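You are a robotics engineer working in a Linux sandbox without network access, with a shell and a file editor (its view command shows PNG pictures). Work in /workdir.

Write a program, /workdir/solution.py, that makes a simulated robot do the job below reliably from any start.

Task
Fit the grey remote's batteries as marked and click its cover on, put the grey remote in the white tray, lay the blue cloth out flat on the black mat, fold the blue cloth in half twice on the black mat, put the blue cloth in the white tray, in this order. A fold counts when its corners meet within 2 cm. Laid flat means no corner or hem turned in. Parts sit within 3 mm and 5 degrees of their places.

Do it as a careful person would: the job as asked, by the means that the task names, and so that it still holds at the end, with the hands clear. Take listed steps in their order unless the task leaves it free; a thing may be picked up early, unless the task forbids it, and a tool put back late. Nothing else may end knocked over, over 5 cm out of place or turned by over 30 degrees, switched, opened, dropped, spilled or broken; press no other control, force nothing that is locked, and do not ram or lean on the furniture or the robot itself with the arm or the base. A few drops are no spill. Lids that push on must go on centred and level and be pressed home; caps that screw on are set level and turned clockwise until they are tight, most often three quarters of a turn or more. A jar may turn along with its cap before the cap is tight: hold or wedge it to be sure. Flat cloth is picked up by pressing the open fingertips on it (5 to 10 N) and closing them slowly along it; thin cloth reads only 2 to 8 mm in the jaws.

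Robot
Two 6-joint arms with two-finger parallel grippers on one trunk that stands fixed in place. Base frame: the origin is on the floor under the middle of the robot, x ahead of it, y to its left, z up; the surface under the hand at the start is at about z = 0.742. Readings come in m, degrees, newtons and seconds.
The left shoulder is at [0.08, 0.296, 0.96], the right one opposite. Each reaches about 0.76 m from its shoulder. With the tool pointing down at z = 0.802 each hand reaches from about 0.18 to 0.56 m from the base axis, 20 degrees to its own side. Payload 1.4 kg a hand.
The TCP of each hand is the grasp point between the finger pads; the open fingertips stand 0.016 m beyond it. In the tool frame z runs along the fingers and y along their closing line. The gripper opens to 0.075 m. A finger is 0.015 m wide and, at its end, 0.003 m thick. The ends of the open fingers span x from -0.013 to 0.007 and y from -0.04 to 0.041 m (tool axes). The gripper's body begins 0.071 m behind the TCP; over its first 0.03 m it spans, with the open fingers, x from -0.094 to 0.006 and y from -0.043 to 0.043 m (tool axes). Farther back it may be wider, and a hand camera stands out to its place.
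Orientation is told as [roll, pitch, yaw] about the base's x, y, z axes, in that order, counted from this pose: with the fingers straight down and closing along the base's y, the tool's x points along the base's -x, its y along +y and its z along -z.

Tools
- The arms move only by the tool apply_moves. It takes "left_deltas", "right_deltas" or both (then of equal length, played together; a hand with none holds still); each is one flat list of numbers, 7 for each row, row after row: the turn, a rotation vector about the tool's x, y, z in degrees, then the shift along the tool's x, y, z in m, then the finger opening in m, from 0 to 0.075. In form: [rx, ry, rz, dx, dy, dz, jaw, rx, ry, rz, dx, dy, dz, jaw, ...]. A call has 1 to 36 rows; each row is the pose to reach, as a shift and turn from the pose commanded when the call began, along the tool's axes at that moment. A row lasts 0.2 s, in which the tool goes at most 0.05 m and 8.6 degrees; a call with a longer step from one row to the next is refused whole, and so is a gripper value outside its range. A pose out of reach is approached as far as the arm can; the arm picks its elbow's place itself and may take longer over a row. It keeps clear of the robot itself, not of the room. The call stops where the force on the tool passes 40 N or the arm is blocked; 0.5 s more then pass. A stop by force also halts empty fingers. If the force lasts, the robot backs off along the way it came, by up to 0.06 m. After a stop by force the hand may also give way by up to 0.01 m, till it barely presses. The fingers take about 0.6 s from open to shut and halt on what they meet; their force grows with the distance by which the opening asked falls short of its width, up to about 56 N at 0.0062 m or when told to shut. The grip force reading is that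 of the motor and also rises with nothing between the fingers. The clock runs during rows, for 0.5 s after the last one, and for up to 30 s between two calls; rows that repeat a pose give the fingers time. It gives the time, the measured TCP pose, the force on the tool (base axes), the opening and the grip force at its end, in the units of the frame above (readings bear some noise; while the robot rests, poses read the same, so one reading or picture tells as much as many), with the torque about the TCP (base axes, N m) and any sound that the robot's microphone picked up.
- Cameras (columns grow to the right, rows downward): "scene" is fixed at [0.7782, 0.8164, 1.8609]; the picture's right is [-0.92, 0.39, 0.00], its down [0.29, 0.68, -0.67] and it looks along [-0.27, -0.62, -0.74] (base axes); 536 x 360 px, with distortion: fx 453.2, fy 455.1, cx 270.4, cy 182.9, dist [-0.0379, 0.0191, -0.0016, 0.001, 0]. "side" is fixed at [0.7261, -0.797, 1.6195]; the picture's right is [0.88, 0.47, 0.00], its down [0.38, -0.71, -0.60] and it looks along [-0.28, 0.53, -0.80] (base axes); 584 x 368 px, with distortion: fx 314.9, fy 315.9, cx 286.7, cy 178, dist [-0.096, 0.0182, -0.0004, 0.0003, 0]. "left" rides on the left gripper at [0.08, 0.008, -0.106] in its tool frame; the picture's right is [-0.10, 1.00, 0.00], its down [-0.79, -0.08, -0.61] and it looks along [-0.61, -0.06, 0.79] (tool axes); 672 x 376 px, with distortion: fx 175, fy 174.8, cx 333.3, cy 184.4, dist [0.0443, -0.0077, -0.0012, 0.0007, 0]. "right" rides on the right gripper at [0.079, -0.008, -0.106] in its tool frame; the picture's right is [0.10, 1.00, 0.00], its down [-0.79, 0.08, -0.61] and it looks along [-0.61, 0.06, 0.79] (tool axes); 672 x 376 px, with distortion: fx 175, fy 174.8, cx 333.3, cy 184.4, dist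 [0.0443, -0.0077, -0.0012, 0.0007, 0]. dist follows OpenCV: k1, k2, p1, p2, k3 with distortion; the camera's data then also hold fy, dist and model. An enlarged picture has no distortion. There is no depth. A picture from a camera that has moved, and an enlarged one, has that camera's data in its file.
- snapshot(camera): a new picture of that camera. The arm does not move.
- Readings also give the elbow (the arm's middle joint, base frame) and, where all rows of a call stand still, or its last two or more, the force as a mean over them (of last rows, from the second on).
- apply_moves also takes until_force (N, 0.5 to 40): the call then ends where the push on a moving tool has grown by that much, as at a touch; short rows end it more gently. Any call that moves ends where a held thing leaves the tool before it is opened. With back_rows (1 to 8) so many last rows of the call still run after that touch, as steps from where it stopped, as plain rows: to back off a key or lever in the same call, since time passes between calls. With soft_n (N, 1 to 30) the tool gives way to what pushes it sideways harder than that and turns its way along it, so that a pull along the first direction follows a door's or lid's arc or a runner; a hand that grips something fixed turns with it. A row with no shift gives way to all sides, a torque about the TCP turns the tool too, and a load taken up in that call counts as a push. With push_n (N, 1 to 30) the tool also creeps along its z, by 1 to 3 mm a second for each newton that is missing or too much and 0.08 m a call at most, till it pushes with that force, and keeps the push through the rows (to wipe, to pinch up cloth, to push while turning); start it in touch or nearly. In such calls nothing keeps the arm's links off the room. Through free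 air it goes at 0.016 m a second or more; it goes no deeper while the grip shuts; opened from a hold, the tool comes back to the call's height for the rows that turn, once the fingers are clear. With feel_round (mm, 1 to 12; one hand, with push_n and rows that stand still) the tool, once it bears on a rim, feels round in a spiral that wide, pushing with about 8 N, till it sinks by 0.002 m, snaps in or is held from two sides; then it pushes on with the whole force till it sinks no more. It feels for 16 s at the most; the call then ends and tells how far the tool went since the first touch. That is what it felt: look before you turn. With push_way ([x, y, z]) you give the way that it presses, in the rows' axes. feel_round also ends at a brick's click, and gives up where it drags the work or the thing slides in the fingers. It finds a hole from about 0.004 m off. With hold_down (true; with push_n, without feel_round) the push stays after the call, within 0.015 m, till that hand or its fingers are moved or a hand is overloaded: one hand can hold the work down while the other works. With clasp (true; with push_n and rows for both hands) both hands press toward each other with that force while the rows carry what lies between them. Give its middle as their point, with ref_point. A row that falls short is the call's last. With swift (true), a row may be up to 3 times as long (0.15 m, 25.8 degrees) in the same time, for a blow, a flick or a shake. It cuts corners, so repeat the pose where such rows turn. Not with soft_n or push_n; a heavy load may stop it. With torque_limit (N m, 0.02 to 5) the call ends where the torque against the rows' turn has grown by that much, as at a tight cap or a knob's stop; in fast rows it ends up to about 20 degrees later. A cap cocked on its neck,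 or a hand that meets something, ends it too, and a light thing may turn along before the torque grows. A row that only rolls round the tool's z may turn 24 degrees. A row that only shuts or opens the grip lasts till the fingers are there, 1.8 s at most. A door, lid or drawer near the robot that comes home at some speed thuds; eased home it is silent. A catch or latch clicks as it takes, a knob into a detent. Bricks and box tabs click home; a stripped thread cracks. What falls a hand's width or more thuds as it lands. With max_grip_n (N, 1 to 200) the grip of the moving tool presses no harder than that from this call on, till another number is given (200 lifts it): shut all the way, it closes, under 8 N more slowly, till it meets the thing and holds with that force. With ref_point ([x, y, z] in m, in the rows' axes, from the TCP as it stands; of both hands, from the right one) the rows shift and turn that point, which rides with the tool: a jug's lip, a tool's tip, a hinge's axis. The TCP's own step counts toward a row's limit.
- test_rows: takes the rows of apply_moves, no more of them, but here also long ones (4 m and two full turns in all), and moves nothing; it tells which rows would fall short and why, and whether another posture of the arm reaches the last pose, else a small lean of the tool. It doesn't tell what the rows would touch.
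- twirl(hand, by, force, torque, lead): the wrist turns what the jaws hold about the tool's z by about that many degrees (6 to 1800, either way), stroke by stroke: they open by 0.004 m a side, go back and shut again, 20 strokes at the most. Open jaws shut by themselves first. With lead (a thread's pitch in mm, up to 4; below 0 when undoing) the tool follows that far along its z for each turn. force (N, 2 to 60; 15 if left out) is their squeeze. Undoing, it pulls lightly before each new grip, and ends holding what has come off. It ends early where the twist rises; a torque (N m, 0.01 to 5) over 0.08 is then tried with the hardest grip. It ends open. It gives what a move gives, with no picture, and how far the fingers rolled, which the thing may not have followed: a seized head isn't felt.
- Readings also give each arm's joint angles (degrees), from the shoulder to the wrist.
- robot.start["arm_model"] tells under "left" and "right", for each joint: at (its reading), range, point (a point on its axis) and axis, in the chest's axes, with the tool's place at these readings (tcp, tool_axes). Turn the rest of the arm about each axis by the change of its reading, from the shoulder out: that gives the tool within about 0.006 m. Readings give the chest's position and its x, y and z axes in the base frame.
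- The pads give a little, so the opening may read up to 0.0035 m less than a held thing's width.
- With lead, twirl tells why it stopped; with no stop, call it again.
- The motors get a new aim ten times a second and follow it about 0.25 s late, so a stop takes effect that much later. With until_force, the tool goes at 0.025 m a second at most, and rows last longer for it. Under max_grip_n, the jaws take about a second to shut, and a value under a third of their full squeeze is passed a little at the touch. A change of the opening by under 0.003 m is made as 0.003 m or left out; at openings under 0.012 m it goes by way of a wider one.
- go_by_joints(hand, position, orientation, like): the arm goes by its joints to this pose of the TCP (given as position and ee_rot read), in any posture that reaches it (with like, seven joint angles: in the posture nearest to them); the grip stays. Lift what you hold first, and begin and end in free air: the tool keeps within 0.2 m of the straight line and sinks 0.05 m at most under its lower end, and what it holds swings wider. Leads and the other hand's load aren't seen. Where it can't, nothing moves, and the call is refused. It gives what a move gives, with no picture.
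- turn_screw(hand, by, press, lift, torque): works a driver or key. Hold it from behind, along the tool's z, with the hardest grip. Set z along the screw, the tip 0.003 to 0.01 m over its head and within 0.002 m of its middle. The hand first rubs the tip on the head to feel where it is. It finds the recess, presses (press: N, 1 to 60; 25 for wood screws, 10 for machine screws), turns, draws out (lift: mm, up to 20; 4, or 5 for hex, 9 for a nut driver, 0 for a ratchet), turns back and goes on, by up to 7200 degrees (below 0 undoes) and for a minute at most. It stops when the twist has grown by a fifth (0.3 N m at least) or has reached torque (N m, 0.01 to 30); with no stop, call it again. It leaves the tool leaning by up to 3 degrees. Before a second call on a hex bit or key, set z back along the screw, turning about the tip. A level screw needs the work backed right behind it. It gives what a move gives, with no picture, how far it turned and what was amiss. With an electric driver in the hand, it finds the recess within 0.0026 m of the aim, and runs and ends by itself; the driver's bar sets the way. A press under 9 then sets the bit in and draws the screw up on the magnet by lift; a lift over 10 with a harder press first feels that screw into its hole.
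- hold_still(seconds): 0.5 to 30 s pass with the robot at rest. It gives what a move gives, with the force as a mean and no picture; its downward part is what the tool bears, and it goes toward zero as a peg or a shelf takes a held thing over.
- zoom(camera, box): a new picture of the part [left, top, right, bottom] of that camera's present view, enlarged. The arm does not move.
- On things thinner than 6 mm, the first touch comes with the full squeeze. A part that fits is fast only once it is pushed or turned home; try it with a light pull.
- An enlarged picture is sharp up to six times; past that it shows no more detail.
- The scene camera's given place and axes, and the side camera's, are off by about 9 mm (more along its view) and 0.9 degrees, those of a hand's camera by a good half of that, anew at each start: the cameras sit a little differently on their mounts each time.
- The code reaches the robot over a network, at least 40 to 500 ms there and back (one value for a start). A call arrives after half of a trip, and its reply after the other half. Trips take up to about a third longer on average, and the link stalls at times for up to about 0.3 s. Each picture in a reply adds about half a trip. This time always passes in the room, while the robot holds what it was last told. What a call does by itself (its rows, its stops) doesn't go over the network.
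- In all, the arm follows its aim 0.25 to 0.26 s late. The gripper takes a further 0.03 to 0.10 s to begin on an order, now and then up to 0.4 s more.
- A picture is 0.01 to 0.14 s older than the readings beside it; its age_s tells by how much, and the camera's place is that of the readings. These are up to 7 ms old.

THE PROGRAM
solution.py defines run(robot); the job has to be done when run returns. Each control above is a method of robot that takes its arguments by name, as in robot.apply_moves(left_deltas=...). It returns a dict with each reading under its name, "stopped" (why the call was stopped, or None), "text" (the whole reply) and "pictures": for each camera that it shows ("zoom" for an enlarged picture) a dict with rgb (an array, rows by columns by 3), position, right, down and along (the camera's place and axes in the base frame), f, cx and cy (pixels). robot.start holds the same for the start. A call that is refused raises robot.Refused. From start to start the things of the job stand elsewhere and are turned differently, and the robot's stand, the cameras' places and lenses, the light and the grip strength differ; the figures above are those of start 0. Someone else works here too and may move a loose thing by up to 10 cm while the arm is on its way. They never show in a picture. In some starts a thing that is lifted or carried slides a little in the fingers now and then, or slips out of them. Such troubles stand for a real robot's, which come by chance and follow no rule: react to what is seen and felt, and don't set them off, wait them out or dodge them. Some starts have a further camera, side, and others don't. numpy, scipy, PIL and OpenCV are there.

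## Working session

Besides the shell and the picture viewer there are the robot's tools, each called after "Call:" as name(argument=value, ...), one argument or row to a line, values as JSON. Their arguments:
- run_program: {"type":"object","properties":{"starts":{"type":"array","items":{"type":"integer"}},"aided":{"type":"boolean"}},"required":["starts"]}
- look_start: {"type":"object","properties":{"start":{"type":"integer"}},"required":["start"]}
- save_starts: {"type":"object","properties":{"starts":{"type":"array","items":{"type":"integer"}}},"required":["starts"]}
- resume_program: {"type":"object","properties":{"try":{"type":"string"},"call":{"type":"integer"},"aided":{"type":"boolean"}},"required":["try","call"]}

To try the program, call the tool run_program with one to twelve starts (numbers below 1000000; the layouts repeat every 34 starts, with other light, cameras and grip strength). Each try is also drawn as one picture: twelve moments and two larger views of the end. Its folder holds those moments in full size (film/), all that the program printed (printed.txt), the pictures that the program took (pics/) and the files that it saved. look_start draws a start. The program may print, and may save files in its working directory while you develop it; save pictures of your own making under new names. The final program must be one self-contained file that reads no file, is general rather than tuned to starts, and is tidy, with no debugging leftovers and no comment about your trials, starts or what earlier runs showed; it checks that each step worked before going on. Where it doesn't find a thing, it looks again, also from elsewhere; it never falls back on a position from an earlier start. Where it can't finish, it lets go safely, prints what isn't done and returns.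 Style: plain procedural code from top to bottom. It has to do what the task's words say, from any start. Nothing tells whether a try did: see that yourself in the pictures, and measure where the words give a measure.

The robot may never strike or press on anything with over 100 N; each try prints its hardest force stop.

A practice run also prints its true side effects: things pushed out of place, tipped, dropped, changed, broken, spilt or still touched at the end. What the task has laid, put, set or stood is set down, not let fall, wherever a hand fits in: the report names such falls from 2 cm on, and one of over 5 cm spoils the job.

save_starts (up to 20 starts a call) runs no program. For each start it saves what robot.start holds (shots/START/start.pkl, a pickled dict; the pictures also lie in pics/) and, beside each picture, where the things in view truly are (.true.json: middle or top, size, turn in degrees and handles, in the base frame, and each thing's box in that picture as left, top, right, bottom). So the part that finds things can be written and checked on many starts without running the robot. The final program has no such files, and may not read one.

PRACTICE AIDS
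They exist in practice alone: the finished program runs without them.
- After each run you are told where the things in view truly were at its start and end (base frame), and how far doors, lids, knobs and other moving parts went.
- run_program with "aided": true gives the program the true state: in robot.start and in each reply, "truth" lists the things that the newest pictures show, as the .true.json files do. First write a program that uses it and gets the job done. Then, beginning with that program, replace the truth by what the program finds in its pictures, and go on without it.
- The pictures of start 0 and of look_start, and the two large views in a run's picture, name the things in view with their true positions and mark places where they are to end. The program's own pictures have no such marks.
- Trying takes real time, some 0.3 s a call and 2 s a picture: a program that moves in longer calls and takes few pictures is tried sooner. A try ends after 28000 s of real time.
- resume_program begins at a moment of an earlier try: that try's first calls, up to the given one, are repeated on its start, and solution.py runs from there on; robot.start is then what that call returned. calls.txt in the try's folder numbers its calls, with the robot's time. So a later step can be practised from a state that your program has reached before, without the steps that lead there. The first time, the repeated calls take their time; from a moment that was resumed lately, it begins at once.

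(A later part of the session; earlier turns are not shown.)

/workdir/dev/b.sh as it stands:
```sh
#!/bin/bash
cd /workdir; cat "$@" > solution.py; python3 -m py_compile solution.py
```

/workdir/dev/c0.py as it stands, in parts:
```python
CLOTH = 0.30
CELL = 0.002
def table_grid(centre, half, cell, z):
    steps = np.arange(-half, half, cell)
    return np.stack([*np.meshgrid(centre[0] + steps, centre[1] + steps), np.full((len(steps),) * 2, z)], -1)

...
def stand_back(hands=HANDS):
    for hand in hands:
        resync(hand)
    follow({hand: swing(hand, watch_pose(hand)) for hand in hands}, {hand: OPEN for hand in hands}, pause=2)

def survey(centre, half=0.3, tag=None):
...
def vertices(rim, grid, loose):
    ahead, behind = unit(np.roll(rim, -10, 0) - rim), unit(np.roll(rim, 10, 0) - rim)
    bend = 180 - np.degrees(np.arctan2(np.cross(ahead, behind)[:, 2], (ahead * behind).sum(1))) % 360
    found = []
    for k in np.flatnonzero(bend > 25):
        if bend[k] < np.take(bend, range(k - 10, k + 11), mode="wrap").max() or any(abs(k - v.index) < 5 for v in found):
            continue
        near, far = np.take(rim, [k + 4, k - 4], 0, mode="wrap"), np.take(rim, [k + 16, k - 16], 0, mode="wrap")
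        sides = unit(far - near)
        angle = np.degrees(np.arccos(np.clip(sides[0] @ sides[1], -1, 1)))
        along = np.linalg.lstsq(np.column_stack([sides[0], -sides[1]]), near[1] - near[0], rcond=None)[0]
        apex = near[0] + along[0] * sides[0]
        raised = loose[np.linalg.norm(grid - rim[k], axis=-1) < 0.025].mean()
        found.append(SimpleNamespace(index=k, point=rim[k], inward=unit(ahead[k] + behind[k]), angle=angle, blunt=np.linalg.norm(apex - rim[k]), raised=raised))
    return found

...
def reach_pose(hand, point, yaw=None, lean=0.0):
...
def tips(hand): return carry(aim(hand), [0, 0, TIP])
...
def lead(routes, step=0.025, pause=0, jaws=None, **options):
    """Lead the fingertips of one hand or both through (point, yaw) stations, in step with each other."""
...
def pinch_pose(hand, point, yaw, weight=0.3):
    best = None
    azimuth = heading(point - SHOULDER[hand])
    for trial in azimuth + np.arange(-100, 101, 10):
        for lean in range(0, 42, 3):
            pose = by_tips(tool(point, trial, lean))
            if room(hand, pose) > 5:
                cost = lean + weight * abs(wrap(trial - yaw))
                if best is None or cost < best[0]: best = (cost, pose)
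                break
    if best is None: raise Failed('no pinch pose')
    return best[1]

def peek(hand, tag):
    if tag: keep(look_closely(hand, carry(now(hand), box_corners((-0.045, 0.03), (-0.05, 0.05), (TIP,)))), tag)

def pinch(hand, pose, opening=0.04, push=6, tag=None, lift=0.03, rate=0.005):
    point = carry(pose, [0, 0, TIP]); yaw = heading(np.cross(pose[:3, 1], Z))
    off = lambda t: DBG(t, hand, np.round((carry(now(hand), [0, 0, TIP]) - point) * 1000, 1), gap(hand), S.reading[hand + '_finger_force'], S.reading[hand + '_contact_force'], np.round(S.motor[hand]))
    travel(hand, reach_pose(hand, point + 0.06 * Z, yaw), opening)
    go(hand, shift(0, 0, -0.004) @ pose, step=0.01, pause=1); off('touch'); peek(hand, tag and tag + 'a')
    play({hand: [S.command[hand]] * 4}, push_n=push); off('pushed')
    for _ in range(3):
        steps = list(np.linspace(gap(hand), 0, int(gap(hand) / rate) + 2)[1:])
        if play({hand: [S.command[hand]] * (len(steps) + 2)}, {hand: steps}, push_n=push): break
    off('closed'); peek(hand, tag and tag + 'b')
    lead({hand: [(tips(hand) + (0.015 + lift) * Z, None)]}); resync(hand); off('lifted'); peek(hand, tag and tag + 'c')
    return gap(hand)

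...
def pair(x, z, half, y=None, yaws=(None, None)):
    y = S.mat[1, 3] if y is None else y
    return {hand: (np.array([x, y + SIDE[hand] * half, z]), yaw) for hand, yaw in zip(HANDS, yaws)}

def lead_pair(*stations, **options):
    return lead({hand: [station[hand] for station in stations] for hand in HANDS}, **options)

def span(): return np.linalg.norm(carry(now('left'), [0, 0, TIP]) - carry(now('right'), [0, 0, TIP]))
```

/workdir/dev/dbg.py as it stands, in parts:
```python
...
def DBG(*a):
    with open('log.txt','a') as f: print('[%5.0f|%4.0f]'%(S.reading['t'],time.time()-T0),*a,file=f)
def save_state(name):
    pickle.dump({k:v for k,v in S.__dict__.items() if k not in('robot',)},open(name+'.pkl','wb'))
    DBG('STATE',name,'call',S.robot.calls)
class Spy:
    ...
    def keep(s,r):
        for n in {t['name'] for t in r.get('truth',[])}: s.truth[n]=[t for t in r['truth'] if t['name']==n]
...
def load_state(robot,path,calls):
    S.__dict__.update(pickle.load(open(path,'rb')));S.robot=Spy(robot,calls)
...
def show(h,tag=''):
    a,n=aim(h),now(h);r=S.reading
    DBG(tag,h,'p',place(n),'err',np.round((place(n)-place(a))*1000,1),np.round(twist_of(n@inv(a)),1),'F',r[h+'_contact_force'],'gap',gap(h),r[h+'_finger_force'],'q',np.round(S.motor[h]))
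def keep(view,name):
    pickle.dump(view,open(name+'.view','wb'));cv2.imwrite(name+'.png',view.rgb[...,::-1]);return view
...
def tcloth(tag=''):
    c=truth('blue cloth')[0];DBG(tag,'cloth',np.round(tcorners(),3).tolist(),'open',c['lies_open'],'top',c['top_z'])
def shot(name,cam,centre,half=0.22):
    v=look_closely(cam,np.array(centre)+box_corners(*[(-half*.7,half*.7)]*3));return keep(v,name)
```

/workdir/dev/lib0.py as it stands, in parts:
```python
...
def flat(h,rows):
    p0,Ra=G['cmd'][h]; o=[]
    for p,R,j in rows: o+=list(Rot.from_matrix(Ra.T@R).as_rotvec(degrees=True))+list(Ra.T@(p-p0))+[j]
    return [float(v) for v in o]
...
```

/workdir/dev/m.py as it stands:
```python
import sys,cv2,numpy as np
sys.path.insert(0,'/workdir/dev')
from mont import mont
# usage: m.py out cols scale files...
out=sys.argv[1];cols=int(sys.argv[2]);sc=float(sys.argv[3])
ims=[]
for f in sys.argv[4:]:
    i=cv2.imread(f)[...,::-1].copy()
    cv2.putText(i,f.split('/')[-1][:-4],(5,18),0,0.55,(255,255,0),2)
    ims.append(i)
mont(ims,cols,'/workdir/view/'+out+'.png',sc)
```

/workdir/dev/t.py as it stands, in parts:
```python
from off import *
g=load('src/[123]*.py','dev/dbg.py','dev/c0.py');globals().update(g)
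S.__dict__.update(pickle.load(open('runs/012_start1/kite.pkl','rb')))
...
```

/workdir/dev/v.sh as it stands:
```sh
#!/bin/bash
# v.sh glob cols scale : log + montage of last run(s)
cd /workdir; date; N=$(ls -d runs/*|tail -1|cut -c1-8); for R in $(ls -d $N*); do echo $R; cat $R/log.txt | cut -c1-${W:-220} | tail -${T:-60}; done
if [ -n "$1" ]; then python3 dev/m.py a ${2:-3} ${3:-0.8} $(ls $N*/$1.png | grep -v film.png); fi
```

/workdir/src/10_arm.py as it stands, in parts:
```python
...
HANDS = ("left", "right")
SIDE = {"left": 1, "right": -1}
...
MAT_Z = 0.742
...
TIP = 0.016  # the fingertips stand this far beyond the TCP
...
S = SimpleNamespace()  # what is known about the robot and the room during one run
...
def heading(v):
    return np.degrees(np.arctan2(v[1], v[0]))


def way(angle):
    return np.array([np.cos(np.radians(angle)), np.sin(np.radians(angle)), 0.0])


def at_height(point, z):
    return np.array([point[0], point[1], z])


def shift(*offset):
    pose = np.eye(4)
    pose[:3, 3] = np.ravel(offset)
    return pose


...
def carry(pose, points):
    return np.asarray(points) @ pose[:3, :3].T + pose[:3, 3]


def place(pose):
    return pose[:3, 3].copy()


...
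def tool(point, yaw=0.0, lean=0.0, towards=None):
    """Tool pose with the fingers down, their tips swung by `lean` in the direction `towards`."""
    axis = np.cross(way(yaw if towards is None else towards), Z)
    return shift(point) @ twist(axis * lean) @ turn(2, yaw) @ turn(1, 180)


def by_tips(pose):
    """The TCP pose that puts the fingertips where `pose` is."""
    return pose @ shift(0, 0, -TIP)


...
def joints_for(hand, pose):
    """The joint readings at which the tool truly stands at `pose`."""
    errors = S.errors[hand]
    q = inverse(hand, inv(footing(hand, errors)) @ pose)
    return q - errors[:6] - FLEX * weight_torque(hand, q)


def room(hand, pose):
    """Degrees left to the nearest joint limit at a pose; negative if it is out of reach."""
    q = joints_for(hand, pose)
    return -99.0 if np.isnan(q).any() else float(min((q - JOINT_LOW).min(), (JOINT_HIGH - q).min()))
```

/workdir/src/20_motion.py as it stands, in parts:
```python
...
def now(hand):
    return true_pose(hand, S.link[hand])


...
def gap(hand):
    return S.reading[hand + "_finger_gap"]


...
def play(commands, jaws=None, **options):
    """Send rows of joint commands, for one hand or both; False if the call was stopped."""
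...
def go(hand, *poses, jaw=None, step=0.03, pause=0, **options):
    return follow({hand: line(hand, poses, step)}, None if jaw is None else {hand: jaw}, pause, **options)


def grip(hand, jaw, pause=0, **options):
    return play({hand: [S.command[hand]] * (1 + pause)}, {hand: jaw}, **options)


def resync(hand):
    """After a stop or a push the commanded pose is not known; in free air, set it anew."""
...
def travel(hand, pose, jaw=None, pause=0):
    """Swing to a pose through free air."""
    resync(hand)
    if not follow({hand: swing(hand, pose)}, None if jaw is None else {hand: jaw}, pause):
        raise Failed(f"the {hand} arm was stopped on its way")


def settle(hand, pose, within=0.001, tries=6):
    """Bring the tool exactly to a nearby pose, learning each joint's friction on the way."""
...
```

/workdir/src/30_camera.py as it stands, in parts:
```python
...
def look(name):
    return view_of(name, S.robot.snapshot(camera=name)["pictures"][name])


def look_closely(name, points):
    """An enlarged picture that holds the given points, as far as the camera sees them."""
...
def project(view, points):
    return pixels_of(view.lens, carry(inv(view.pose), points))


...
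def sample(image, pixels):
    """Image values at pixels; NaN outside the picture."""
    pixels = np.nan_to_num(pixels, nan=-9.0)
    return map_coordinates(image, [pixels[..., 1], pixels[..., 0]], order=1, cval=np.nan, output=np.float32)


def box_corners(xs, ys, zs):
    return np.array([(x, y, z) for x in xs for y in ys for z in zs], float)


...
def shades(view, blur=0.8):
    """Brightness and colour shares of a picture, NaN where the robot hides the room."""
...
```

```bash
cd /workdir; W=400 dev/v.sh '[pqr]*' 3 0.6
```

```text
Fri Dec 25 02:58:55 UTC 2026
runs/015_start1
[  185|   7] touch left [-3.4  1.  -0. ] 0.04 0.1 [-0.2, -2.1, 6.0] [22. 49. 87. 47. 88.  6.]
[  187|  11] pushed left [-3.6  1.1 -0.3] 0.04 0.1 [0.4, -1.1, 7.3] [22. 49. 87. 47. 88.  6.]
[  191|  20] closed left [-1.2  7.8 -0.4] 0.0 43.5 [2.4, -0.2, 9.1] [22. 49. 87. 47. 90.  6.]
[  192|  23] lifted left [ 1.4  3.3 44.6] 0.0 43.6 [-0.2, -1.2, -1.1] [21. 44. 85. 53. 87.  5.]
[  200|  33] touch left [-4.1  0.5 -1.1] 0.04 0.0 [-0.2, -0.3, 6.5] [21. 49. 88. 46. 88.  6.]
[  201|  36] pushed left [-4.   0.5 -1.4] 0.04 0.0 [-1.8, -0.4, 7.6] [21. 49. 88. 46. 88.  6.]
[  201|  42]    >> call 129 ['stopped in row 8 (left hand): the held thing left the tool; the commanded pose is now the measured one']
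[  206|  47] closed left [-3.7  0.2 -0.7] 0.0 42.8 [-2.4, 1.1, 7.6] [21. 49. 88. 46. 88.  6.]
[  208|  51] lifted left [ 0.8 -1.4 44.4] 0.0 43.1 [0.0, 0.4, -1.8] [21. 43. 86. 52. 88.  6.]
[  216|  60] touch left [-3.8  2.2 -0.2] 0.04 0.1 [-0.8, -0.7, 6.6] [21. 50. 86. 47. 88.  6.]
[  217|  63] pushed left [-3.9  2.1 -0.5] 0.04 0.1 [-0.3, 0.3, 6.7] [22. 50. 86. 47. 88.  6.]
[  221|  73] closed left [-1.9  5.4  0.9] 0.0068 33.8 [-0.1, 1.0, 8.9] [22. 50. 85. 47. 89.  6.]
[  223|  78] lifted left [ 0.2  1.5 44.9] 0.004 17.5 [-0.1, -0.9, -2.0] [21. 45. 83. 54. 87.  5.]
[  228|  90] touch right [-11.2   2.4  -0.4] 0.04 0.1 [0.8, -1.0, 8.8] [27. 75. 35. 64. 89.  8.]
[  230|  94] pushed right [-11.1   2.4  -0.6] 0.04 0.0 [2.4, -0.8, 6.9] [27. 75. 35. 64. 90.  8.]
[  238| 109] closed right [-13.2  10.9  -0.2] 0.0031 18.2 [3.6, 2.6, 8.6] [27. 75. 34. 64. 88.  9.]
[  240| 114] lifted right [-19.1   6.9  32.6] 0.0025 14.3 [0.9, 0.2, -1.7] [28. 73. 30. 71. 90.  9.]
[  244| 125] 0.24334994063889795
[  244| 125]  cloth [[0.507, 0.066, 1.096], [0.464, 0.099, 0.831], [0.504, -0.198, 0.843], [0.516, -0.156, 1.12]] open 0.17 top 1.12
[  256| 151] r3 area 0.84 [(0, [0.509, -0.205], 85, 2.5, 0.16), (1, [0.508, 0.11], 97, 0.5, 0.08), (2, [0.262, 0.095], 87, 4.2, 0.34), (3, [0.274, -0.18], 110, 3.5, 0.36)]
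[  256| 151]  cloth [[0.301, 0.075, 0.744], [0.509, 0.11, 0.743], [0.512, -0.205, 0.743], [0.324, -0.176, 0.749]] open 0.76 top 0.774
[  256| 151] STATE flat call 166
```

View /workdir/view/a.png

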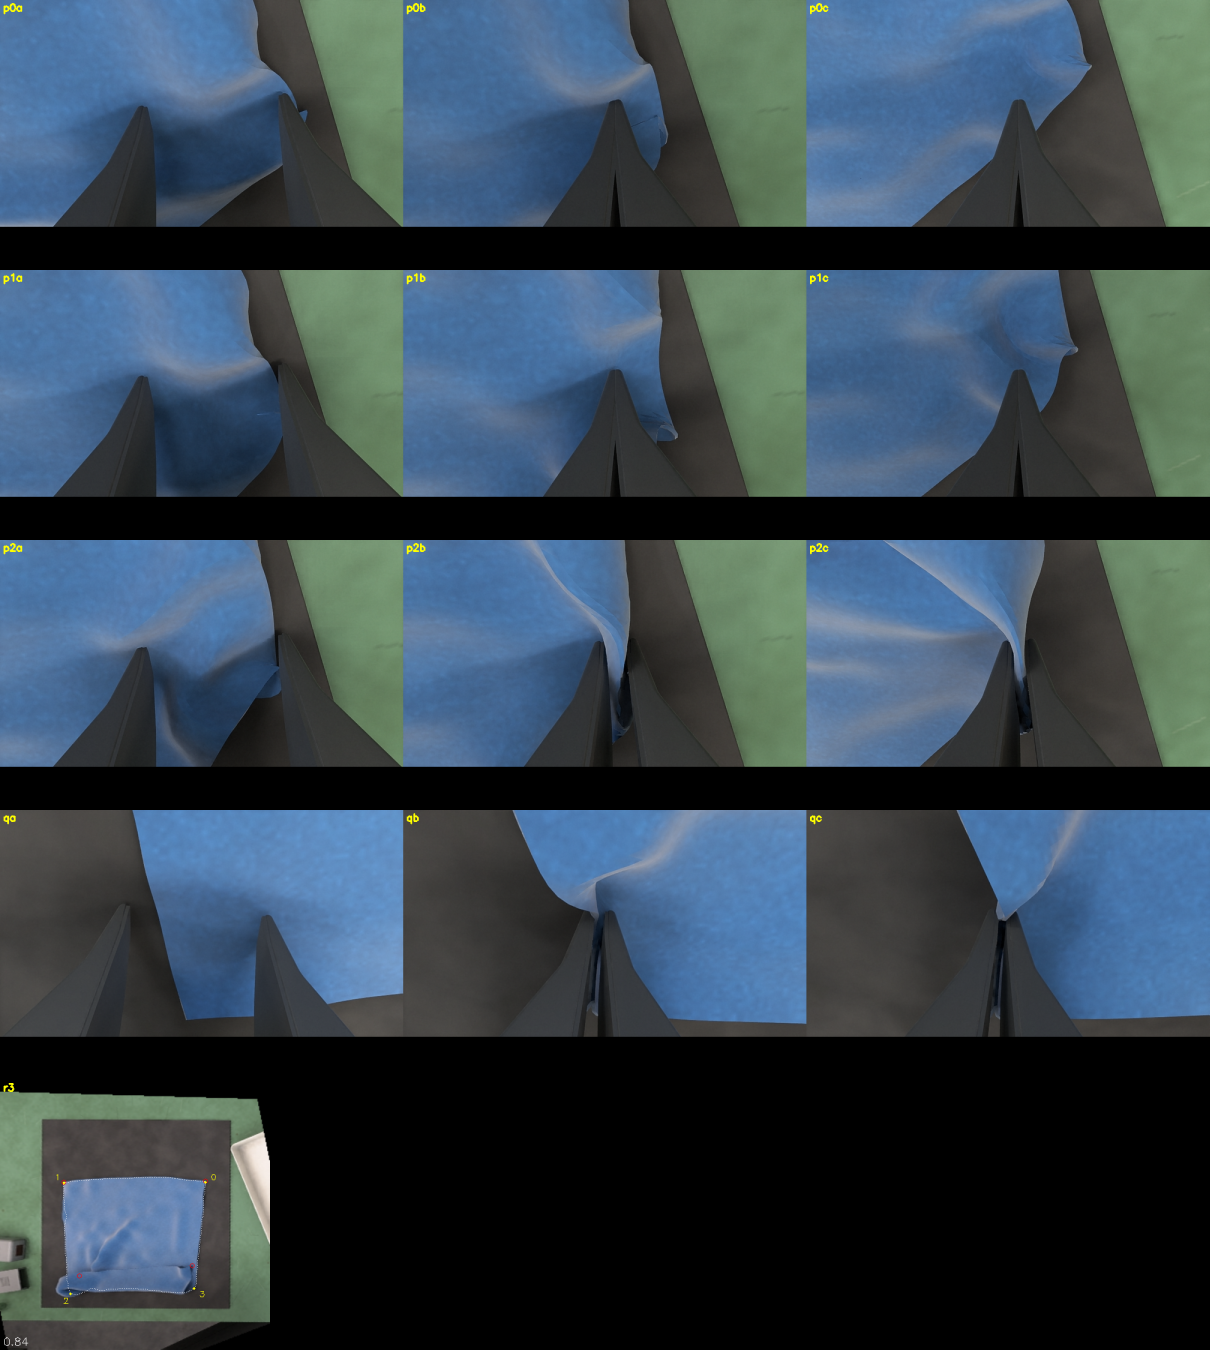

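```bash
cd /workdir; python3 - <<'EOF'
p='dev/c0.py';s=open(p).read()
s=s.replace('''def peek(hand, tag):
    if tag: keep(look_closely(hand, carry(now(hand), box_corners((-0.045, 0.03), (-0.05, 0.05), (TIP,)))), tag)
''','''MARKS = []
def peek(hand, tag):
    if not tag: return
    v = look_closely(hand, carry(now(hand), box_corners((-0.035, 0.025), (-0.04, 0.04), (TIP,)))); keep(v, tag)
    im = v.rgb[..., ::-1].copy()
    for p in project(v, carry(now(hand), box_corners((0,), (-gap(hand) / 2, gap(hand) / 2), (TIP,)))): cv2.circle(im, tuple(np.round(p).astype(int).tolist()), 3, (0, 255, 255), -1)
    for p in np.nan_to_num(project(v, np.array(MARKS))) if MARKS else []: cv2.circle(im, tuple(np.round(p).astype(int).tolist()), 3, (0, 0, 255), -1)
    cv2.imwrite(tag + '.png', im)
''')
s=s.replace("""    go(hand, shift(0, 0, -0.004) @ pose, step=0.01, pause=1); off('touch')""","""    go(hand, shift(0, 0, 0.005) @ pose, step=0.015, pause=2); off('above'); settle(hand, shift(0, 0, 0.005) @ pose, 0.0015, 3); off('settled')
    go(hand, shift(0, 0, -0.003) @ pose, step=0.004, pause=1); off('touch')""")
s=s.replace("found.append(SimpleNamespace(index=k,","found.append(SimpleNamespace(apex=apex, index=k,")
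s=s.replace("if room(hand, pose) > 5:","if room(hand, pose) > 5 and joints_for(hand, pose)[2] > 35:")
open(p,'w').write(s)
EOF
cat > dev/e7.py <<'EOF'
def near(c,p): return min(c.tips,key=lambda v:np.linalg.norm(v.point[:2]-p))
def corner_pinch(h,v,yaw,opening,inside,tag):
    MARKS[:]=[v.apex]
    return pinch(h,pinch_pose(h,at_height(v.apex+(inside+opening/2)*v.inward,MAT_Z+0.002),yaw,1.0),opening,tag=tag,lift=0.01)
@guard
def run(robot):
    load_state(robot,'/workdir/runs/015_start1/flat.pkl',166); look('scene')
    m=place(S.mat);c=survey(m)
    L,R=near(c,[.7,.2]),near(c,[.7,-.3])
    corner_pinch('left',L,-45,0.025,0.007,'p');corner_pinch('right',R,45,0.03,0.007,'q')
    d=span()/2;DBG(d)
    lead_pair(pair(0.46,0.9,d,yaws=(-90,90)),pair(0.5,1.09,0.14),pause=3)
    DBG(span());tcloth();peek('left','r0');peek('right','r1')
    d=0.14
    lead_pair(pair(0.64,1.08,d),pair(0.64,1.04,d),pair(0.37,0.79,d,yaws=(-135,135)),pair(0.29,0.752,d),pause=1)
    shot('r2','scene',m+[-.1,0,0],0.2)
    play({h:[S.command[h]]*3 for h in HANDS},{h:0.03 for h in HANDS})
    shot('r3','scene',m+[-.1,0,0],0.2)
    lead_pair(pair(0.27,0.755,d+0.02),pair(0.27,0.84,d+0.02));stand_back();c=survey(m,tag='r4');tcloth();save_state('flat')
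EOF
dev/b.sh src/[123]*.py dev/dbg.py dev/c0.py dev/e7.py
```

```text
(no output)
```

Call:
resume_program(
  try="runs/015_start1",
  call=166,
  aided=true,
)

```text
start 1: the program ran to its end; ended at 310 s after 41 calls; force stops 0; side effects: none; picture: runs/016_start1/film.png
truly, at the start (base frame, m): grey remote middle [0.362, 0.299, 0.751], turned -94.0 degrees; red battery middle [0.269, 0.489, 0.747], turned 28.0 degrees; red battery middle [0.223, 0.281, 0.747], turned -67.0 degrees; battery cover middle [0.288, 0.243, 0.746], turned -81.0 degrees; white tray top [0.485, -0.418, 0.744], turned -67.0 degrees; blue cloth middle [0.549, 0.351, 0.757], its own corners [[0.447, 0.368, 0.741], [0.49, 0.269, 0.741], [0.627, 0.377, 0.741], [0.498, 0.445, 0.747]], 30% lying open; black mat top [0.436, -0.03, 0.742], turned -90.0 degrees; battery rest middle [0.269, 0.35, 0.745], turned -90.0 degrees
truly, at the end (base frame, m): grey remote middle [0.362, 0.299, 0.751], turned -94.0 degrees; red battery middle [0.269, 0.489, 0.747], turned 28.0 degrees; red battery middle [0.223, 0.281, 0.747], turned -67.0 degrees; battery cover middle [0.288, 0.243, 0.746], turned -81.0 degrees; white tray top [0.485, -0.418, 0.744], turned -67.0 degrees; blue cloth middle [0.454, 0.117, 0.756], its own corners [[0.554, 0.202, 0.747], [0.299, 0.108, 0.753], [0.524, 0.145, 0.77], [0.438, 0.12, 0.743]], 37% lying open; black mat top [0.436, -0.03, 0.742], turned -90.0 degrees; battery rest middle [0.269, 0.35, 0.745], turned -90.0 degrees; white tray middle [0.485, -0.418, 0.752], turned -67.0 degrees
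```

```bash
cd /workdir; W=400 dev/v.sh '[pqr]*' 3 0.6
```

```text
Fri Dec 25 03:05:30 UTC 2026
runs/016_start1
[  261| 139] above left [-1.6 -1.3  4.3] 0.0248 0.2 [-0.5, -0.9, 0.3] [ 24.  71.  43.  68.  88. -21.]
[  265| 144] settled left [-0.5  1.3  2.5] 0.0248 0.1 [-7.1, 2.2, -0.3] [ 24.  71.  43.  68.  88. -21.]
[  266| 146] touch left [0.2 0.6 2.3] 0.0248 0.0 [-3.4, 2.5, 1.4] [ 24.  71.  43.  68.  88. -21.]
[  268| 149] pushed left [ 3.1 -1.1 -0.6] 0.0248 0.3 [-1.9, 1.9, 5.5] [ 24.  71.  43.  67.  88. -21.]
[  271| 155] closed left [ 2.5 -2.5 -0.9] 0.0013 55.9 [-6.8, 2.5, 7.4] [ 25.  72.  42.  67.  88. -21.]
[  273| 161] lifted left [ 1.7 -2.7 16.8] 0.0013 56.0 [1.2, 0.0, -2.3] [ 24.  72.  37.  73.  88. -21.]
[  277| 171] above right [-0.8  0.7  4.1] 0.0301 0.1 [-1.5, 0.1, 2.4] [ 19.  64.  57.  60.  90. -29.]
[  277| 171] settled right [-0.8  0.7  4.1] 0.0301 0.1 [-1.5, 0.1, 2.4] [ 19.  64.  57.  60.  90. -29.]
[  278| 174] touch right [-0.9  0.3  0.2] 0.0301 0.1 [-4.0, -1.3, 3.2] [ 19.  64.  57.  60.  90. -29.]
[  280| 179] pushed right [-0.6  0.  -0.4] 0.0301 0.0 [-2.2, 1.0, 6.0] [ 19.  64.  57.  60.  90. -29.]
[  287| 199] closed right [-0.7 -0.  -0.5] 0.0007 2.9 [-3.4, -1.2, 8.3] [ 19.  64.  57.  60.  90. -29.]
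[  288| 205]    >> call 193 ['stopped (right hand): the held thing left the tool; the commanded pose is now the measured one']
[  289| 205] lifted right [-4.4 -1.3  2.2] 0.0004 0.0 [0.6, 0.6, -0.2] [ 19.  64.  57.  61.  90. -29.]
[  289| 206] 0.14204845356916643
[  294| 218] 0.280415621085162
[  294| 218]  cloth [[0.55, 0.096, 0.791], [0.519, 0.078, 1.073], [0.558, 0.087, 0.826], [0.387, 0.033, 0.783]] open 0.18 top 1.09
[  309| 257] r4 area 0.35 [(0, [0.499, 0.012], 92, 5.6, 0.63), (1, [0.537, 0.055], 166, 16.6, 0.58), (2, [0.552, 0.121], 153, 1.8, 0.57), (3, [0.547, 0.212], 80, 5.3, 0.38), (4, [0.301, 0.116], 149, 5.2, 0.3), (5, [0.277, 0.092], 79, 2.8, 0.31), (6, [0.463, 0.033], 179, 74.1, 0.55)]
[  309| 257]  cloth [[0.557, 0.184, 0.747], [0.301, 0.091, 0.753], [0.526, 0.127, 0.77], [0.44, 0.102, 0.743]] open 0.37 top 0.795
[  309| 257] STATE flat call 207
```

View /workdir/view/a.png

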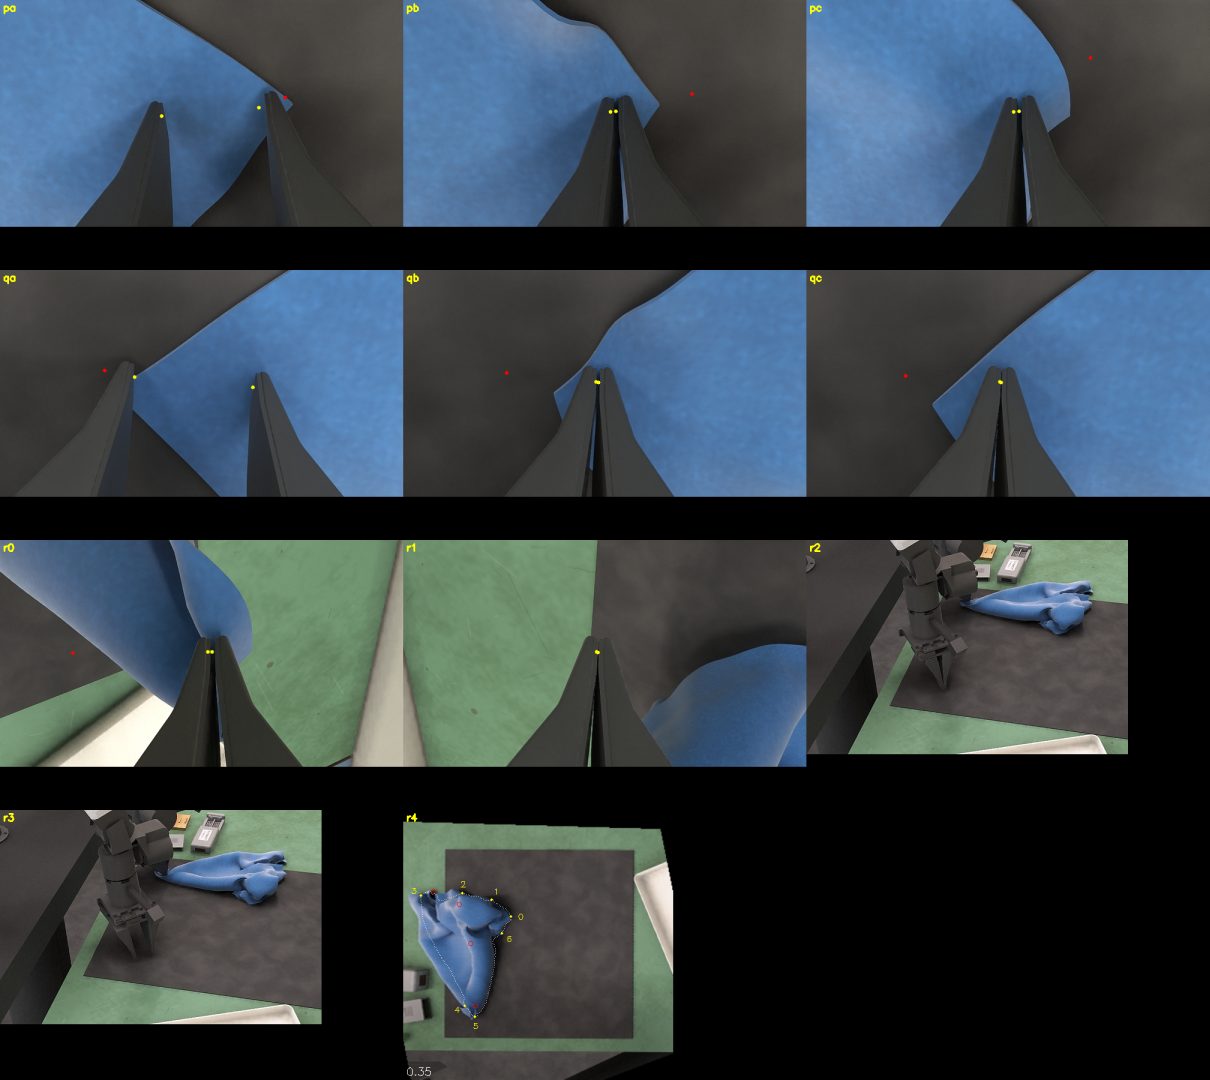

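```bash
cd /workdir; cat > dev/e7.py <<'EOF'
def near(c,p): return min(c.tips,key=lambda v:np.linalg.norm(v.point[:2]-p))
@guard
def run(robot):
    load_state(robot,'/workdir/runs/015_start1/flat.pkl',166); look('scene')
    m=place(S.mat);y=-0.047;d=0.105;J={h:0.03 for h in HANDS}
    lead_pair(pair(0.32,0.82,d,y,(0,0)),jaws=J,step=0.04);lead_pair(pair(0.32,0.76,d,y),pair(0.32,0.745,d,y),step=0.01,pause=1)
    for h in HANDS: show(h)
    shot('a1','scene',m+[-.1,0,0],0.2)
    lead_pair(pair(0.28,0.745,d,y),step=0.01);shot('a2','scene',m+[-.1,0,0],0.2)
    for h in HANDS: show(h)
    lead_pair(pair(0.235,0.745,d+0.01,y),step=0.01);shot('a3','scene',m+[-.1,0,0],0.2)
    for h in HANDS: show(h)
    lead_pair(pair(0.235,0.82,d,y));stand_back();c=survey(m,tag='a4');tcloth();save_state('flat')
EOF
dev/b.sh src/[123]*.py dev/dbg.py dev/c0.py dev/e7.py
```

```text
(no output)
```

Call:
resume_program(
  try="runs/015_start1",
  call=166,
  aided=true,
)

```text
start 1: the program ran to its end; ended at 269 s after 14 calls; force stops 0; side effects: none; picture: runs/017_start1/film.png
truly, at the start (base frame, m): grey remote middle [0.362, 0.299, 0.751], turned -94.0 degrees; red battery middle [0.269, 0.489, 0.747], turned 28.0 degrees; red battery middle [0.223, 0.281, 0.747], turned -67.0 degrees; battery cover middle [0.288, 0.243, 0.746], turned -81.0 degrees; white tray top [0.485, -0.418, 0.744], turned -67.0 degrees; blue cloth middle [0.549, 0.351, 0.757], its own corners [[0.447, 0.368, 0.741], [0.49, 0.269, 0.741], [0.627, 0.377, 0.741], [0.498, 0.445, 0.747]], 30% lying open; black mat top [0.436, -0.03, 0.742], turned -90.0 degrees; battery rest middle [0.269, 0.35, 0.745], turned -90.0 degrees
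truly, at the end (base frame, m): grey remote middle [0.362, 0.299, 0.751], turned -94.0 degrees; red battery middle [0.269, 0.489, 0.747], turned 28.0 degrees; red battery middle [0.223, 0.281, 0.747], turned -67.0 degrees; battery cover middle [0.288, 0.243, 0.746], turned -81.0 degrees; white tray top [0.485, -0.418, 0.744], turned -67.0 degrees; blue cloth middle [0.362, -0.021, 0.745], its own corners [[0.202, 0.122, 0.741], [0.507, 0.127, 0.743], [0.51, -0.186, 0.743], [0.266, -0.154, 0.762]], 86% lying open; black mat top [0.436, -0.03, 0.742], turned -90.0 degrees; battery rest middle [0.269, 0.35, 0.745], turned -90.0 degrees; white tray middle [0.485, -0.418, 0.752], turned -67.0 degrees
```

```bash
cd /workdir; W=400 dev/v.sh 'a*' 4 0.7
```

```text
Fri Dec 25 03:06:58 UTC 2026
runs/017_start1
[  261|   5]  left p [0.3177 0.0604 0.7606] err [-2.4  2.4 -0.4] [ 0.2  0.4 -0. ] F [0.1, 0.3, 2.3] gap 0.0299 0.2 q [ 36.  39. 105.  38.  88.  35.]
[  261|   5]  right p [ 0.3164 -0.1558  0.7608] err [-3.6 -3.8 -0.2] [-0.5  0.6 -0.3] F [0.6, -0.9, 4.7] gap 0.0301 0.0 q [ 28.  34. 114.  33.  90.  25.]
[  263|  12]  left p [0.2807 0.0599 0.7613] err [0.7 1.9 0.3] [0.2 0.  0.1] F [4.0, -1.4, -1.9] gap 0.0299 0.0 q [ 39.  34. 114.  34.  88.  39.]
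[  263|  12]  right p [ 0.2805 -0.1544  0.761 ] err [ 0.5 -2.4 -0. ] [-0.2  0.1 -0.1] F [3.1, 1.4, -0.1] gap 0.0302 0.1 q [ 32.  29. 123.  29.  90.  29.]
[  264|  17]  left p [0.2381 0.0681 0.7616] err [3.1 0.1 0.6] [-0.3 -0.3  0.1] F [4.0, -1.7, -1.9] gap 0.0299 0.2 q [ 43.  28. 125.  28.  88.  43.]
[  264|  17]  right p [ 0.2353 -0.1634  0.7616] err [ 0.2 -1.5  0.6] [-0.  -0.1 -0.1] F [3.6, 0.5, -2.2] gap 0.0302 0.1 q [ 35.  22. 135.  24.  90.  32.]
[  268|  25] a4 area 0.95 [(0, [0.509, -0.203], 86, 2.7, 0.16), (1, [0.508, 0.109], 97, 0.6, 0.09), (2, [0.213, 0.097], 86, 3.5, 0.39), (3, [0.245, -0.179], 114, 2.4, 0.39)]
[  268|  25]  cloth [[0.204, 0.106, 0.741], [0.509, 0.109, 0.743], [0.511, -0.204, 0.743], [0.267, -0.171, 0.762]] open 0.86 top 0.766
[  268|  25] STATE flat call 180
```

View /workdir/view/a.png

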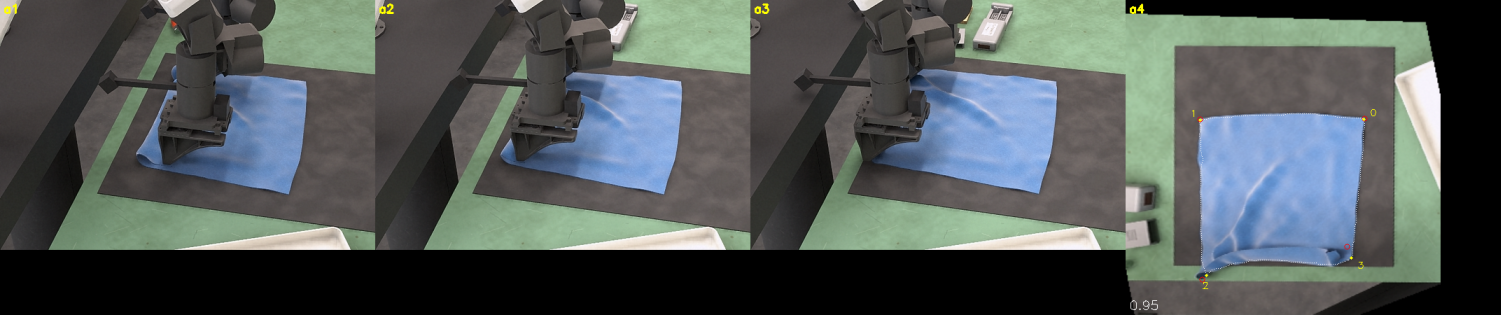

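```bash
cd /workdir
cat >> dev/c0.py <<'EOF'

def near(c,p): return min(c.tips,key=lambda v:np.linalg.norm(v.point[:2]-p))

def corner_spot(v, yaw, opening):
    hems = [way(heading(v.inward) + turn_) for turn_ in (-45, 45)]
    return at_height(v.apex + sum(hem * max(0.003 + opening / 2 * abs(hem @ way(yaw + 90)), 0.01) for hem in hems), MAT_Z + 0.002)

def pinch_corner(hand, v, yaw, opening=0.04, **k):
    MARKS[:] = [v.apex]
    pose = pinch_pose(hand, corner_spot(v, yaw, opening), yaw, 1.0)
    yaw = heading(np.cross(pose[:3, 1], Z))
    return pinch(hand, pinch_pose(hand, corner_spot(v, yaw, opening), yaw, 3.0), opening, **k)

def corner_near(hand, guess, outward, tag=None):
    grid = table_grid(guess, 0.06, 0.001, MAT_Z + 0.002)
    view = look(hand)
    if tag: keep(view, tag)
    points = grid[sample(shades(view).blue, project(view, grid)) > 0.12]
    return points[np.argsort(points @ outward)[-5:]].mean(0)

def let_go(hands, jaw=0.035):
    play({h: [S.command[h]] * 3 for h in hands}, {h: jaw for h in hands})
    lead({h: [(tips(h) + 0.08 * Z, None)] for h in hands})
EOF
sed -i 's/^CLOTH = 0.30/CLOTH = 0.31/' dev/c0.py
cat > dev/e7.py <<'EOF'
@guard
def run(robot):
    load_state(robot,'/workdir/runs/017_start1/flat.pkl',180); look('scene')
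    m=place(S.mat);c=survey(m)
    L,R=near(c,[.7,.2]),near(c,[.7,-.3])
    if min(pinch_corner('left',L,45,tag='p',lift=.01),pinch_corner('right',R,-45,tag='q',lift=.01))<.001: return
    d=span()/2;DBG(d)
    lead_pair(pair(0.42,0.95,d),pair(0.3,1.08,d),pair(0.26,1.08,d),pause=3)
    DBG(span());tcloth()
    lead_pair(pair(0.27,1.04,d),pair(0.50,0.79,d),pair(0.575,0.75,d),pause=1)
    let_go(HANDS);stand_back();c=survey(m,tag='r1');tcloth();save_state('flat')
    L,R=near(c,[.2,.2]),near(c,[.2,-.3])
    if min(pinch_corner('left',L,-45,lift=.01),pinch_corner('right',R,45,lift=.01))<.001: return
    d=span()/2;DBG(d)
    lead_pair(pair(0.36,0.95,d),pair(0.33,1.08,d),pair(0.27,1.08,d),pause=3)
    lead_pair(pair(0.28,1.04,d),pair(0.53,0.85,d),pair(0.55,0.83,d),pause=1);tcloth();shot('r2','scene',m,0.25)
    lead_pair(pair(0.46,0.86,d),pair(0.38,0.80,d),pause=2);tcloth();shot('r3','scene',m,0.25)
    K={h:corner_near(h,np.array([.3,m[1]+SIDE[h]*.155,0]),way(180-45*SIDE[h]),'r4'+h) for h in HANDS};DBG(K)
    lead({h:[(at_height(K[h]+way(-45*SIDE[h])*.024,MAT_Z+.008),None)] for h in HANDS},step=.015,pause=2);tcloth()
    let_go(HANDS);stand_back();c=survey(m,tag='r5');tcloth();save_state('half');shot('r6','scene',c.middle,0.2)
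EOF
dev/b.sh src/[123]*.py dev/dbg.py dev/c0.py dev/e7.py
```

```text
(no output)
```

Call:
resume_program(
  try="runs/017_start1",
  call=180,
  aided=true,
)

```text
start 1: the program ran to its end; ended at 311 s after 28 calls; force stops 0; side effects: hb cloth is still touched; picture: runs/018_start1/film.png
truly, at the start (base frame, m): grey remote middle [0.362, 0.299, 0.751], turned -94.0 degrees; red battery middle [0.269, 0.489, 0.747], turned 28.0 degrees; red battery middle [0.223, 0.281, 0.747], turned -67.0 degrees; battery cover middle [0.288, 0.243, 0.746], turned -81.0 degrees; white tray top [0.485, -0.418, 0.744], turned -67.0 degrees; blue cloth middle [0.549, 0.351, 0.757], its own corners [[0.447, 0.368, 0.741], [0.49, 0.269, 0.741], [0.627, 0.377, 0.741], [0.498, 0.445, 0.747]], 30% lying open; black mat top [0.436, -0.03, 0.742], turned -90.0 degrees; battery rest middle [0.269, 0.35, 0.745], turned -90.0 degrees
truly, at the end (base frame, m): grey remote middle [0.362, 0.299, 0.751], turned -94.0 degrees; red battery middle [0.269, 0.489, 0.747], turned 28.0 degrees; red battery middle [0.223, 0.281, 0.747], turned -67.0 degrees; battery cover middle [0.288, 0.243, 0.746], turned -81.0 degrees; white tray top [0.485, -0.418, 0.744], turned -67.0 degrees; blue cloth middle [0.367, -0.024, 0.748], its own corners [[0.206, 0.127, 0.741], [0.514, 0.124, 0.743], [0.514, -0.191, 0.77], [0.298, -0.157, 0.748]], 83% lying open; black mat top [0.436, -0.03, 0.742], turned -90.0 degrees; white tray middle [0.485, -0.418, 0.752], turned -67.0 degrees; battery rest middle [0.269, 0.35, 0.745], turned -90.0 degrees
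```

```bash
cd /workdir; W=300 dev/v.sh '[pqr]*' 4 0.55 | grep -v -e above -e settled -e pushed
```

```text
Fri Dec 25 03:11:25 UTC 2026
runs/018_start1
[  277|  26] touch left [-0.1 -0.  -0.1] 0.0396 0.1 [-0.6, 0.6, 3.3] [18. 63. 59. 59. 88. 62.]
[  286|  45] closed left [ 1.  -1.5 -1.3] 0.0013 3.3 [2.3, -0.6, 8.1] [18. 63. 59. 59. 88. 62.]
[  287|  49]    >> call 194 ['stopped (left hand): the held thing left the tool; the commanded pose is now the measured one']
[  288|  49] lifted left [-1.9  3.3  5.5] 0.0007 0.1 [-0.4, 0.1, 0.3] [18. 63. 58. 62. 89. 63.]
[  300|  65] touch right [-3.6 -0.8 -0.2] 0.04 0.1 [-3.4, 0.0, 5.3] [12. 59. 67. 55. 90. 55.]
[  309|  86] closed right [-0.4  1.5 -0.8] 0.0025 10.8 [-4.3, 0.2, 7.5] [12. 59. 67. 55. 89. 55.]
[  311|  91] lifted right [ 3.  -2.1 27.5] 0.0023 10.3 [0.1, 0.5, -1.6] [12. 57. 65. 59. 91. 56.]
```

View /workdir/view/a.png

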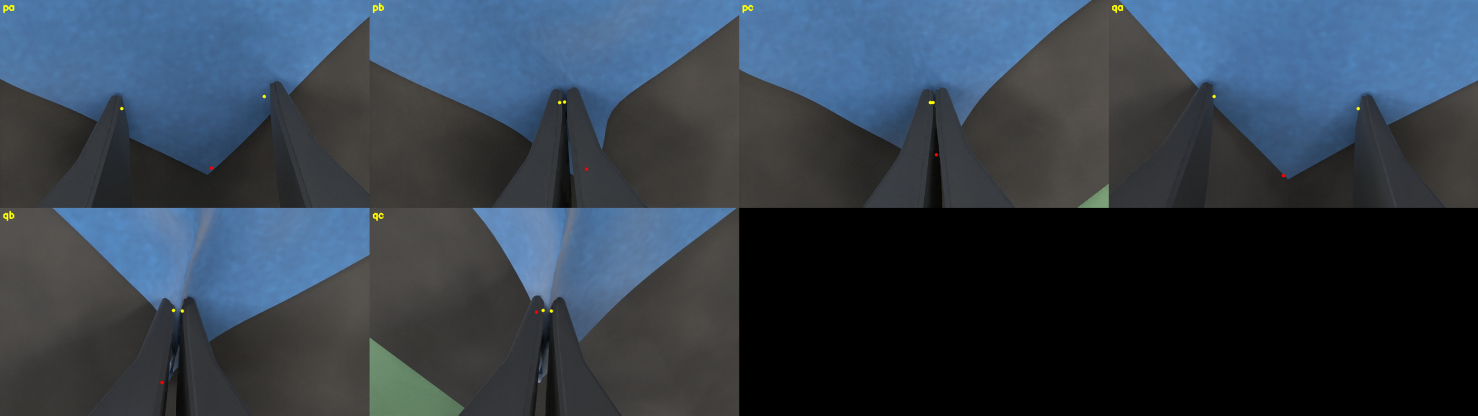

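```bash
cd /workdir; cat > dev/e8.py <<'EOF'
def trial(hand,point,yaw,opening,push,mode):
    pose=by_tips(tool(at_height(point,MAT_Z+0.002),yaw,0))
    for lean in range(0,40,3):
        pose=by_tips(tool(at_height(point,MAT_Z+0.002),yaw,lean))
        if room(hand,pose)>5: break
    p=at_height(point,MAT_Z+0.002)
    resync(hand);lead({hand:[(p+0.04*Z,yaw)]},step=0.04,jaws={hand:opening})
    go(hand,shift(0,0,0.005)@pose,shift(0,0,-0.003)@pose,step=0.015,pause=1)
    t0=S.reading['t'];play({hand:[S.command[hand]]*3},push_n=push);log=[]
    def cl(steps,**k):
        ok=play({hand:[S.command[hand]]*len(steps)},{hand:steps},push_n=push,**k);log.append((ok,round(S.reading['t']-t0,1),gap(hand),S.reading[hand+'_finger_force']))
    if mode=='slow': cl(list(np.arange(opening-.0033,0.008,-.0033)));cl([0])
    if mode=='mid': cl(list(np.arange(opening-.006,0.008,-.006))+[0])
    if mode=='fast': cl([0])
    if mode=='max': cl([0],max_grip_n=40)
    if gap(hand)>0.0005: cl([0])
    lead({hand:[(tips(hand)+0.03*Z,None)]},pause=2);g=gap(hand);f=S.reading[hand+'_finger_force']
    DBG(hand,np.round(point[:2],2),opening,push,mode,log,'->',g,f)
    resync(hand);lead({hand:[(p+0.004*Z,None)]});grip(hand,opening,**({'max_grip_n':200} if mode=='max' else {}));lead({hand:[(p+0.04*Z,None)]},step=0.04)
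@guard
def run(robot):
    load_state(robot,'/workdir/runs/017_start1/flat.pkl',180); look('scene')
    m=place(S.mat);P=lambda x,y:np.array([x,y,0])
    travel('left',reach_pose('left',P(.48,.08)+.82*Z,45))
    trial('left',P(.484,.084),45,.06,6,'mid')
    trial('left',P(.40,.098),-90,.04,10,'mid')
    trial('left',P(.31,.098),-90,.04,6,'slow')
    trial('left',P(.497,-.005),0,.04,6,'fast')
    trial('left',P(.40,.0),0,.04,6,'max')
    stand_back(['left']);travel('right',reach_pose('right',P(.48,-.18)+.82*Z,-45))
    trial('right',P(.493,-.187),-45,.04,10,'slow')
    trial('right',P(.41,-.187),90,.06,6,'fast')
    trial('right',P(.32,-.178),90,.06,6,'max')
    trial('right',P(.505,-.10),0,.04,6,'mid')
    trial('right',P(.38,-.09),0,.075,6,'mid')
    stand_back();survey(m,tag='a1')
EOF
dev/b.sh src/[123]*.py dev/dbg.py dev/c0.py dev/e8.py
```

```text
(no output)
```

Call:
resume_program(
  try="runs/017_start1",
  call=180,
)

```text
start 1: the program ran to its end; ended at 442 s after 107 calls; force stops 0; side effects: none; picture: runs/019_start1/film.png
truly, at the start (base frame, m): grey remote middle [0.362, 0.299, 0.751], turned -94.0 degrees; red battery middle [0.269, 0.489, 0.747], turned 28.0 degrees; red battery middle [0.223, 0.281, 0.747], turned -67.0 degrees; battery cover middle [0.288, 0.243, 0.746], turned -81.0 degrees; white tray top [0.485, -0.418, 0.744], turned -67.0 degrees; blue cloth middle [0.549, 0.351, 0.757], its own corners [[0.447, 0.368, 0.741], [0.49, 0.269, 0.741], [0.627, 0.377, 0.741], [0.498, 0.445, 0.747]], 30% lying open; black mat top [0.436, -0.03, 0.742], turned -90.0 degrees; battery rest middle [0.269, 0.35, 0.745], turned -90.0 degrees
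truly, at the end (base frame, m): grey remote middle [0.362, 0.299, 0.751], turned -94.0 degrees; red battery middle [0.269, 0.489, 0.747], turned 28.0 degrees; red battery middle [0.223, 0.281, 0.747], turned -67.0 degrees; battery cover middle [0.288, 0.243, 0.746], turned -81.0 degrees; white tray top [0.485, -0.418, 0.744], turned -67.0 degrees; blue cloth middle [0.378, -0.012, 0.75], its own corners [[0.301, 0.135, 0.755], [0.495, 0.114, 0.743], [0.504, -0.118, 0.743], [0.307, -0.131, 0.773]], 58% lying open; black mat top [0.436, -0.03, 0.742], turned -90.0 degrees; battery rest middle [0.269, 0.35, 0.745], turned -90.0 degrees; white tray middle [0.485, -0.418, 0.752], turned -67.0 degrees
```

```bash
cd /workdir; W=250 dev/v.sh 'a*' 4 1
```

```text
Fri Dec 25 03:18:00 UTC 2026
runs/019_start1
[  287|  30] left [0.48 0.08] 0.06 6 mid [(True, 9.2, 0.0031, 7.3), (True, 10.0, 0.0031, 7.5)] -> 0.0029 6.1
[  308|  71] left [0.4 0.1] 0.04 10 mid [(True, 9.0, 0.0022, 30.0), (True, 9.7, 0.0022, 29.6)] -> 0.0022 29.5
[  324| 105]    >> call 208 ['stopped in row 4 (left hand): the held thing left the tool; the commanded pose is now the measured one']
[  325| 105] left [0.31 0.1 ] 0.04 6 slow [(True, 3.7, 0.0099, 3.6), (True, 9.3, 0.0002, 1.7)] -> 0.0 0.0
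[  343| 136] left [ 0.5 -0. ] 0.04 6 fast [(True, 6.7, 0.0025, 15.9), (True, 7.5, 0.0025, 16.0)] -> 0.0023 15.9
[  356| 161] left [0.4 0. ] 0.04 6 max [(True, 3.6, 0.0022, 34.5), (True, 4.3, 0.0022, 34.4)] -> 0.0022 34.7
[  375| 189] right [ 0.49 -0.19] 0.04 10 slow [(True, 3.5, 0.0101, 0.5), (True, 4.4, 0.0, 43.1)] -> 0.0 42.6
[  388| 201] right [ 0.41 -0.19] 0.06 6 fast [(True, 2.3, 0.0, 41.6)] -> 0.0 41.1
[  400| 217] right [ 0.32 -0.18] 0.06 6 max [(True, 3.5, 0.0, 43.8)] -> 0.0 43.0
[  419| 255] right [ 0.5 -0.1] 0.04 6 mid [(True, 9.1, 0.0025, 25.3), (True, 9.9, 0.0025, 25.1)] -> 0.0025 24.9
[  427| 277]    >> call 276 ['stopped in row 10 (right hand): the held thing left the tool; the commanded pose is now the measured one']
[  435| 287] right [ 0.38 -0.09] 0.075 6 mid [(False, 4.8, 0.014, 6.6), (True, 7.1, 0.0029, 56.1)] -> 0.0029 56.1
[  441| 303] a1 area 0.59 [(0, [0.313, -0.165], 116, 0.9, 0.3), (1, [0.381, -0.124], 141, 2.4, 0.48), (2, [0.426, -0.122], 143, 4.4, 0.59), (3, [0.506, -0.136], 97, 0.4, 0.45), (4, [0.497, 0.095], 90, 0.4, 0.1), (5, [0.276, 0.125], 84, 2.8, 0.12), (6
```

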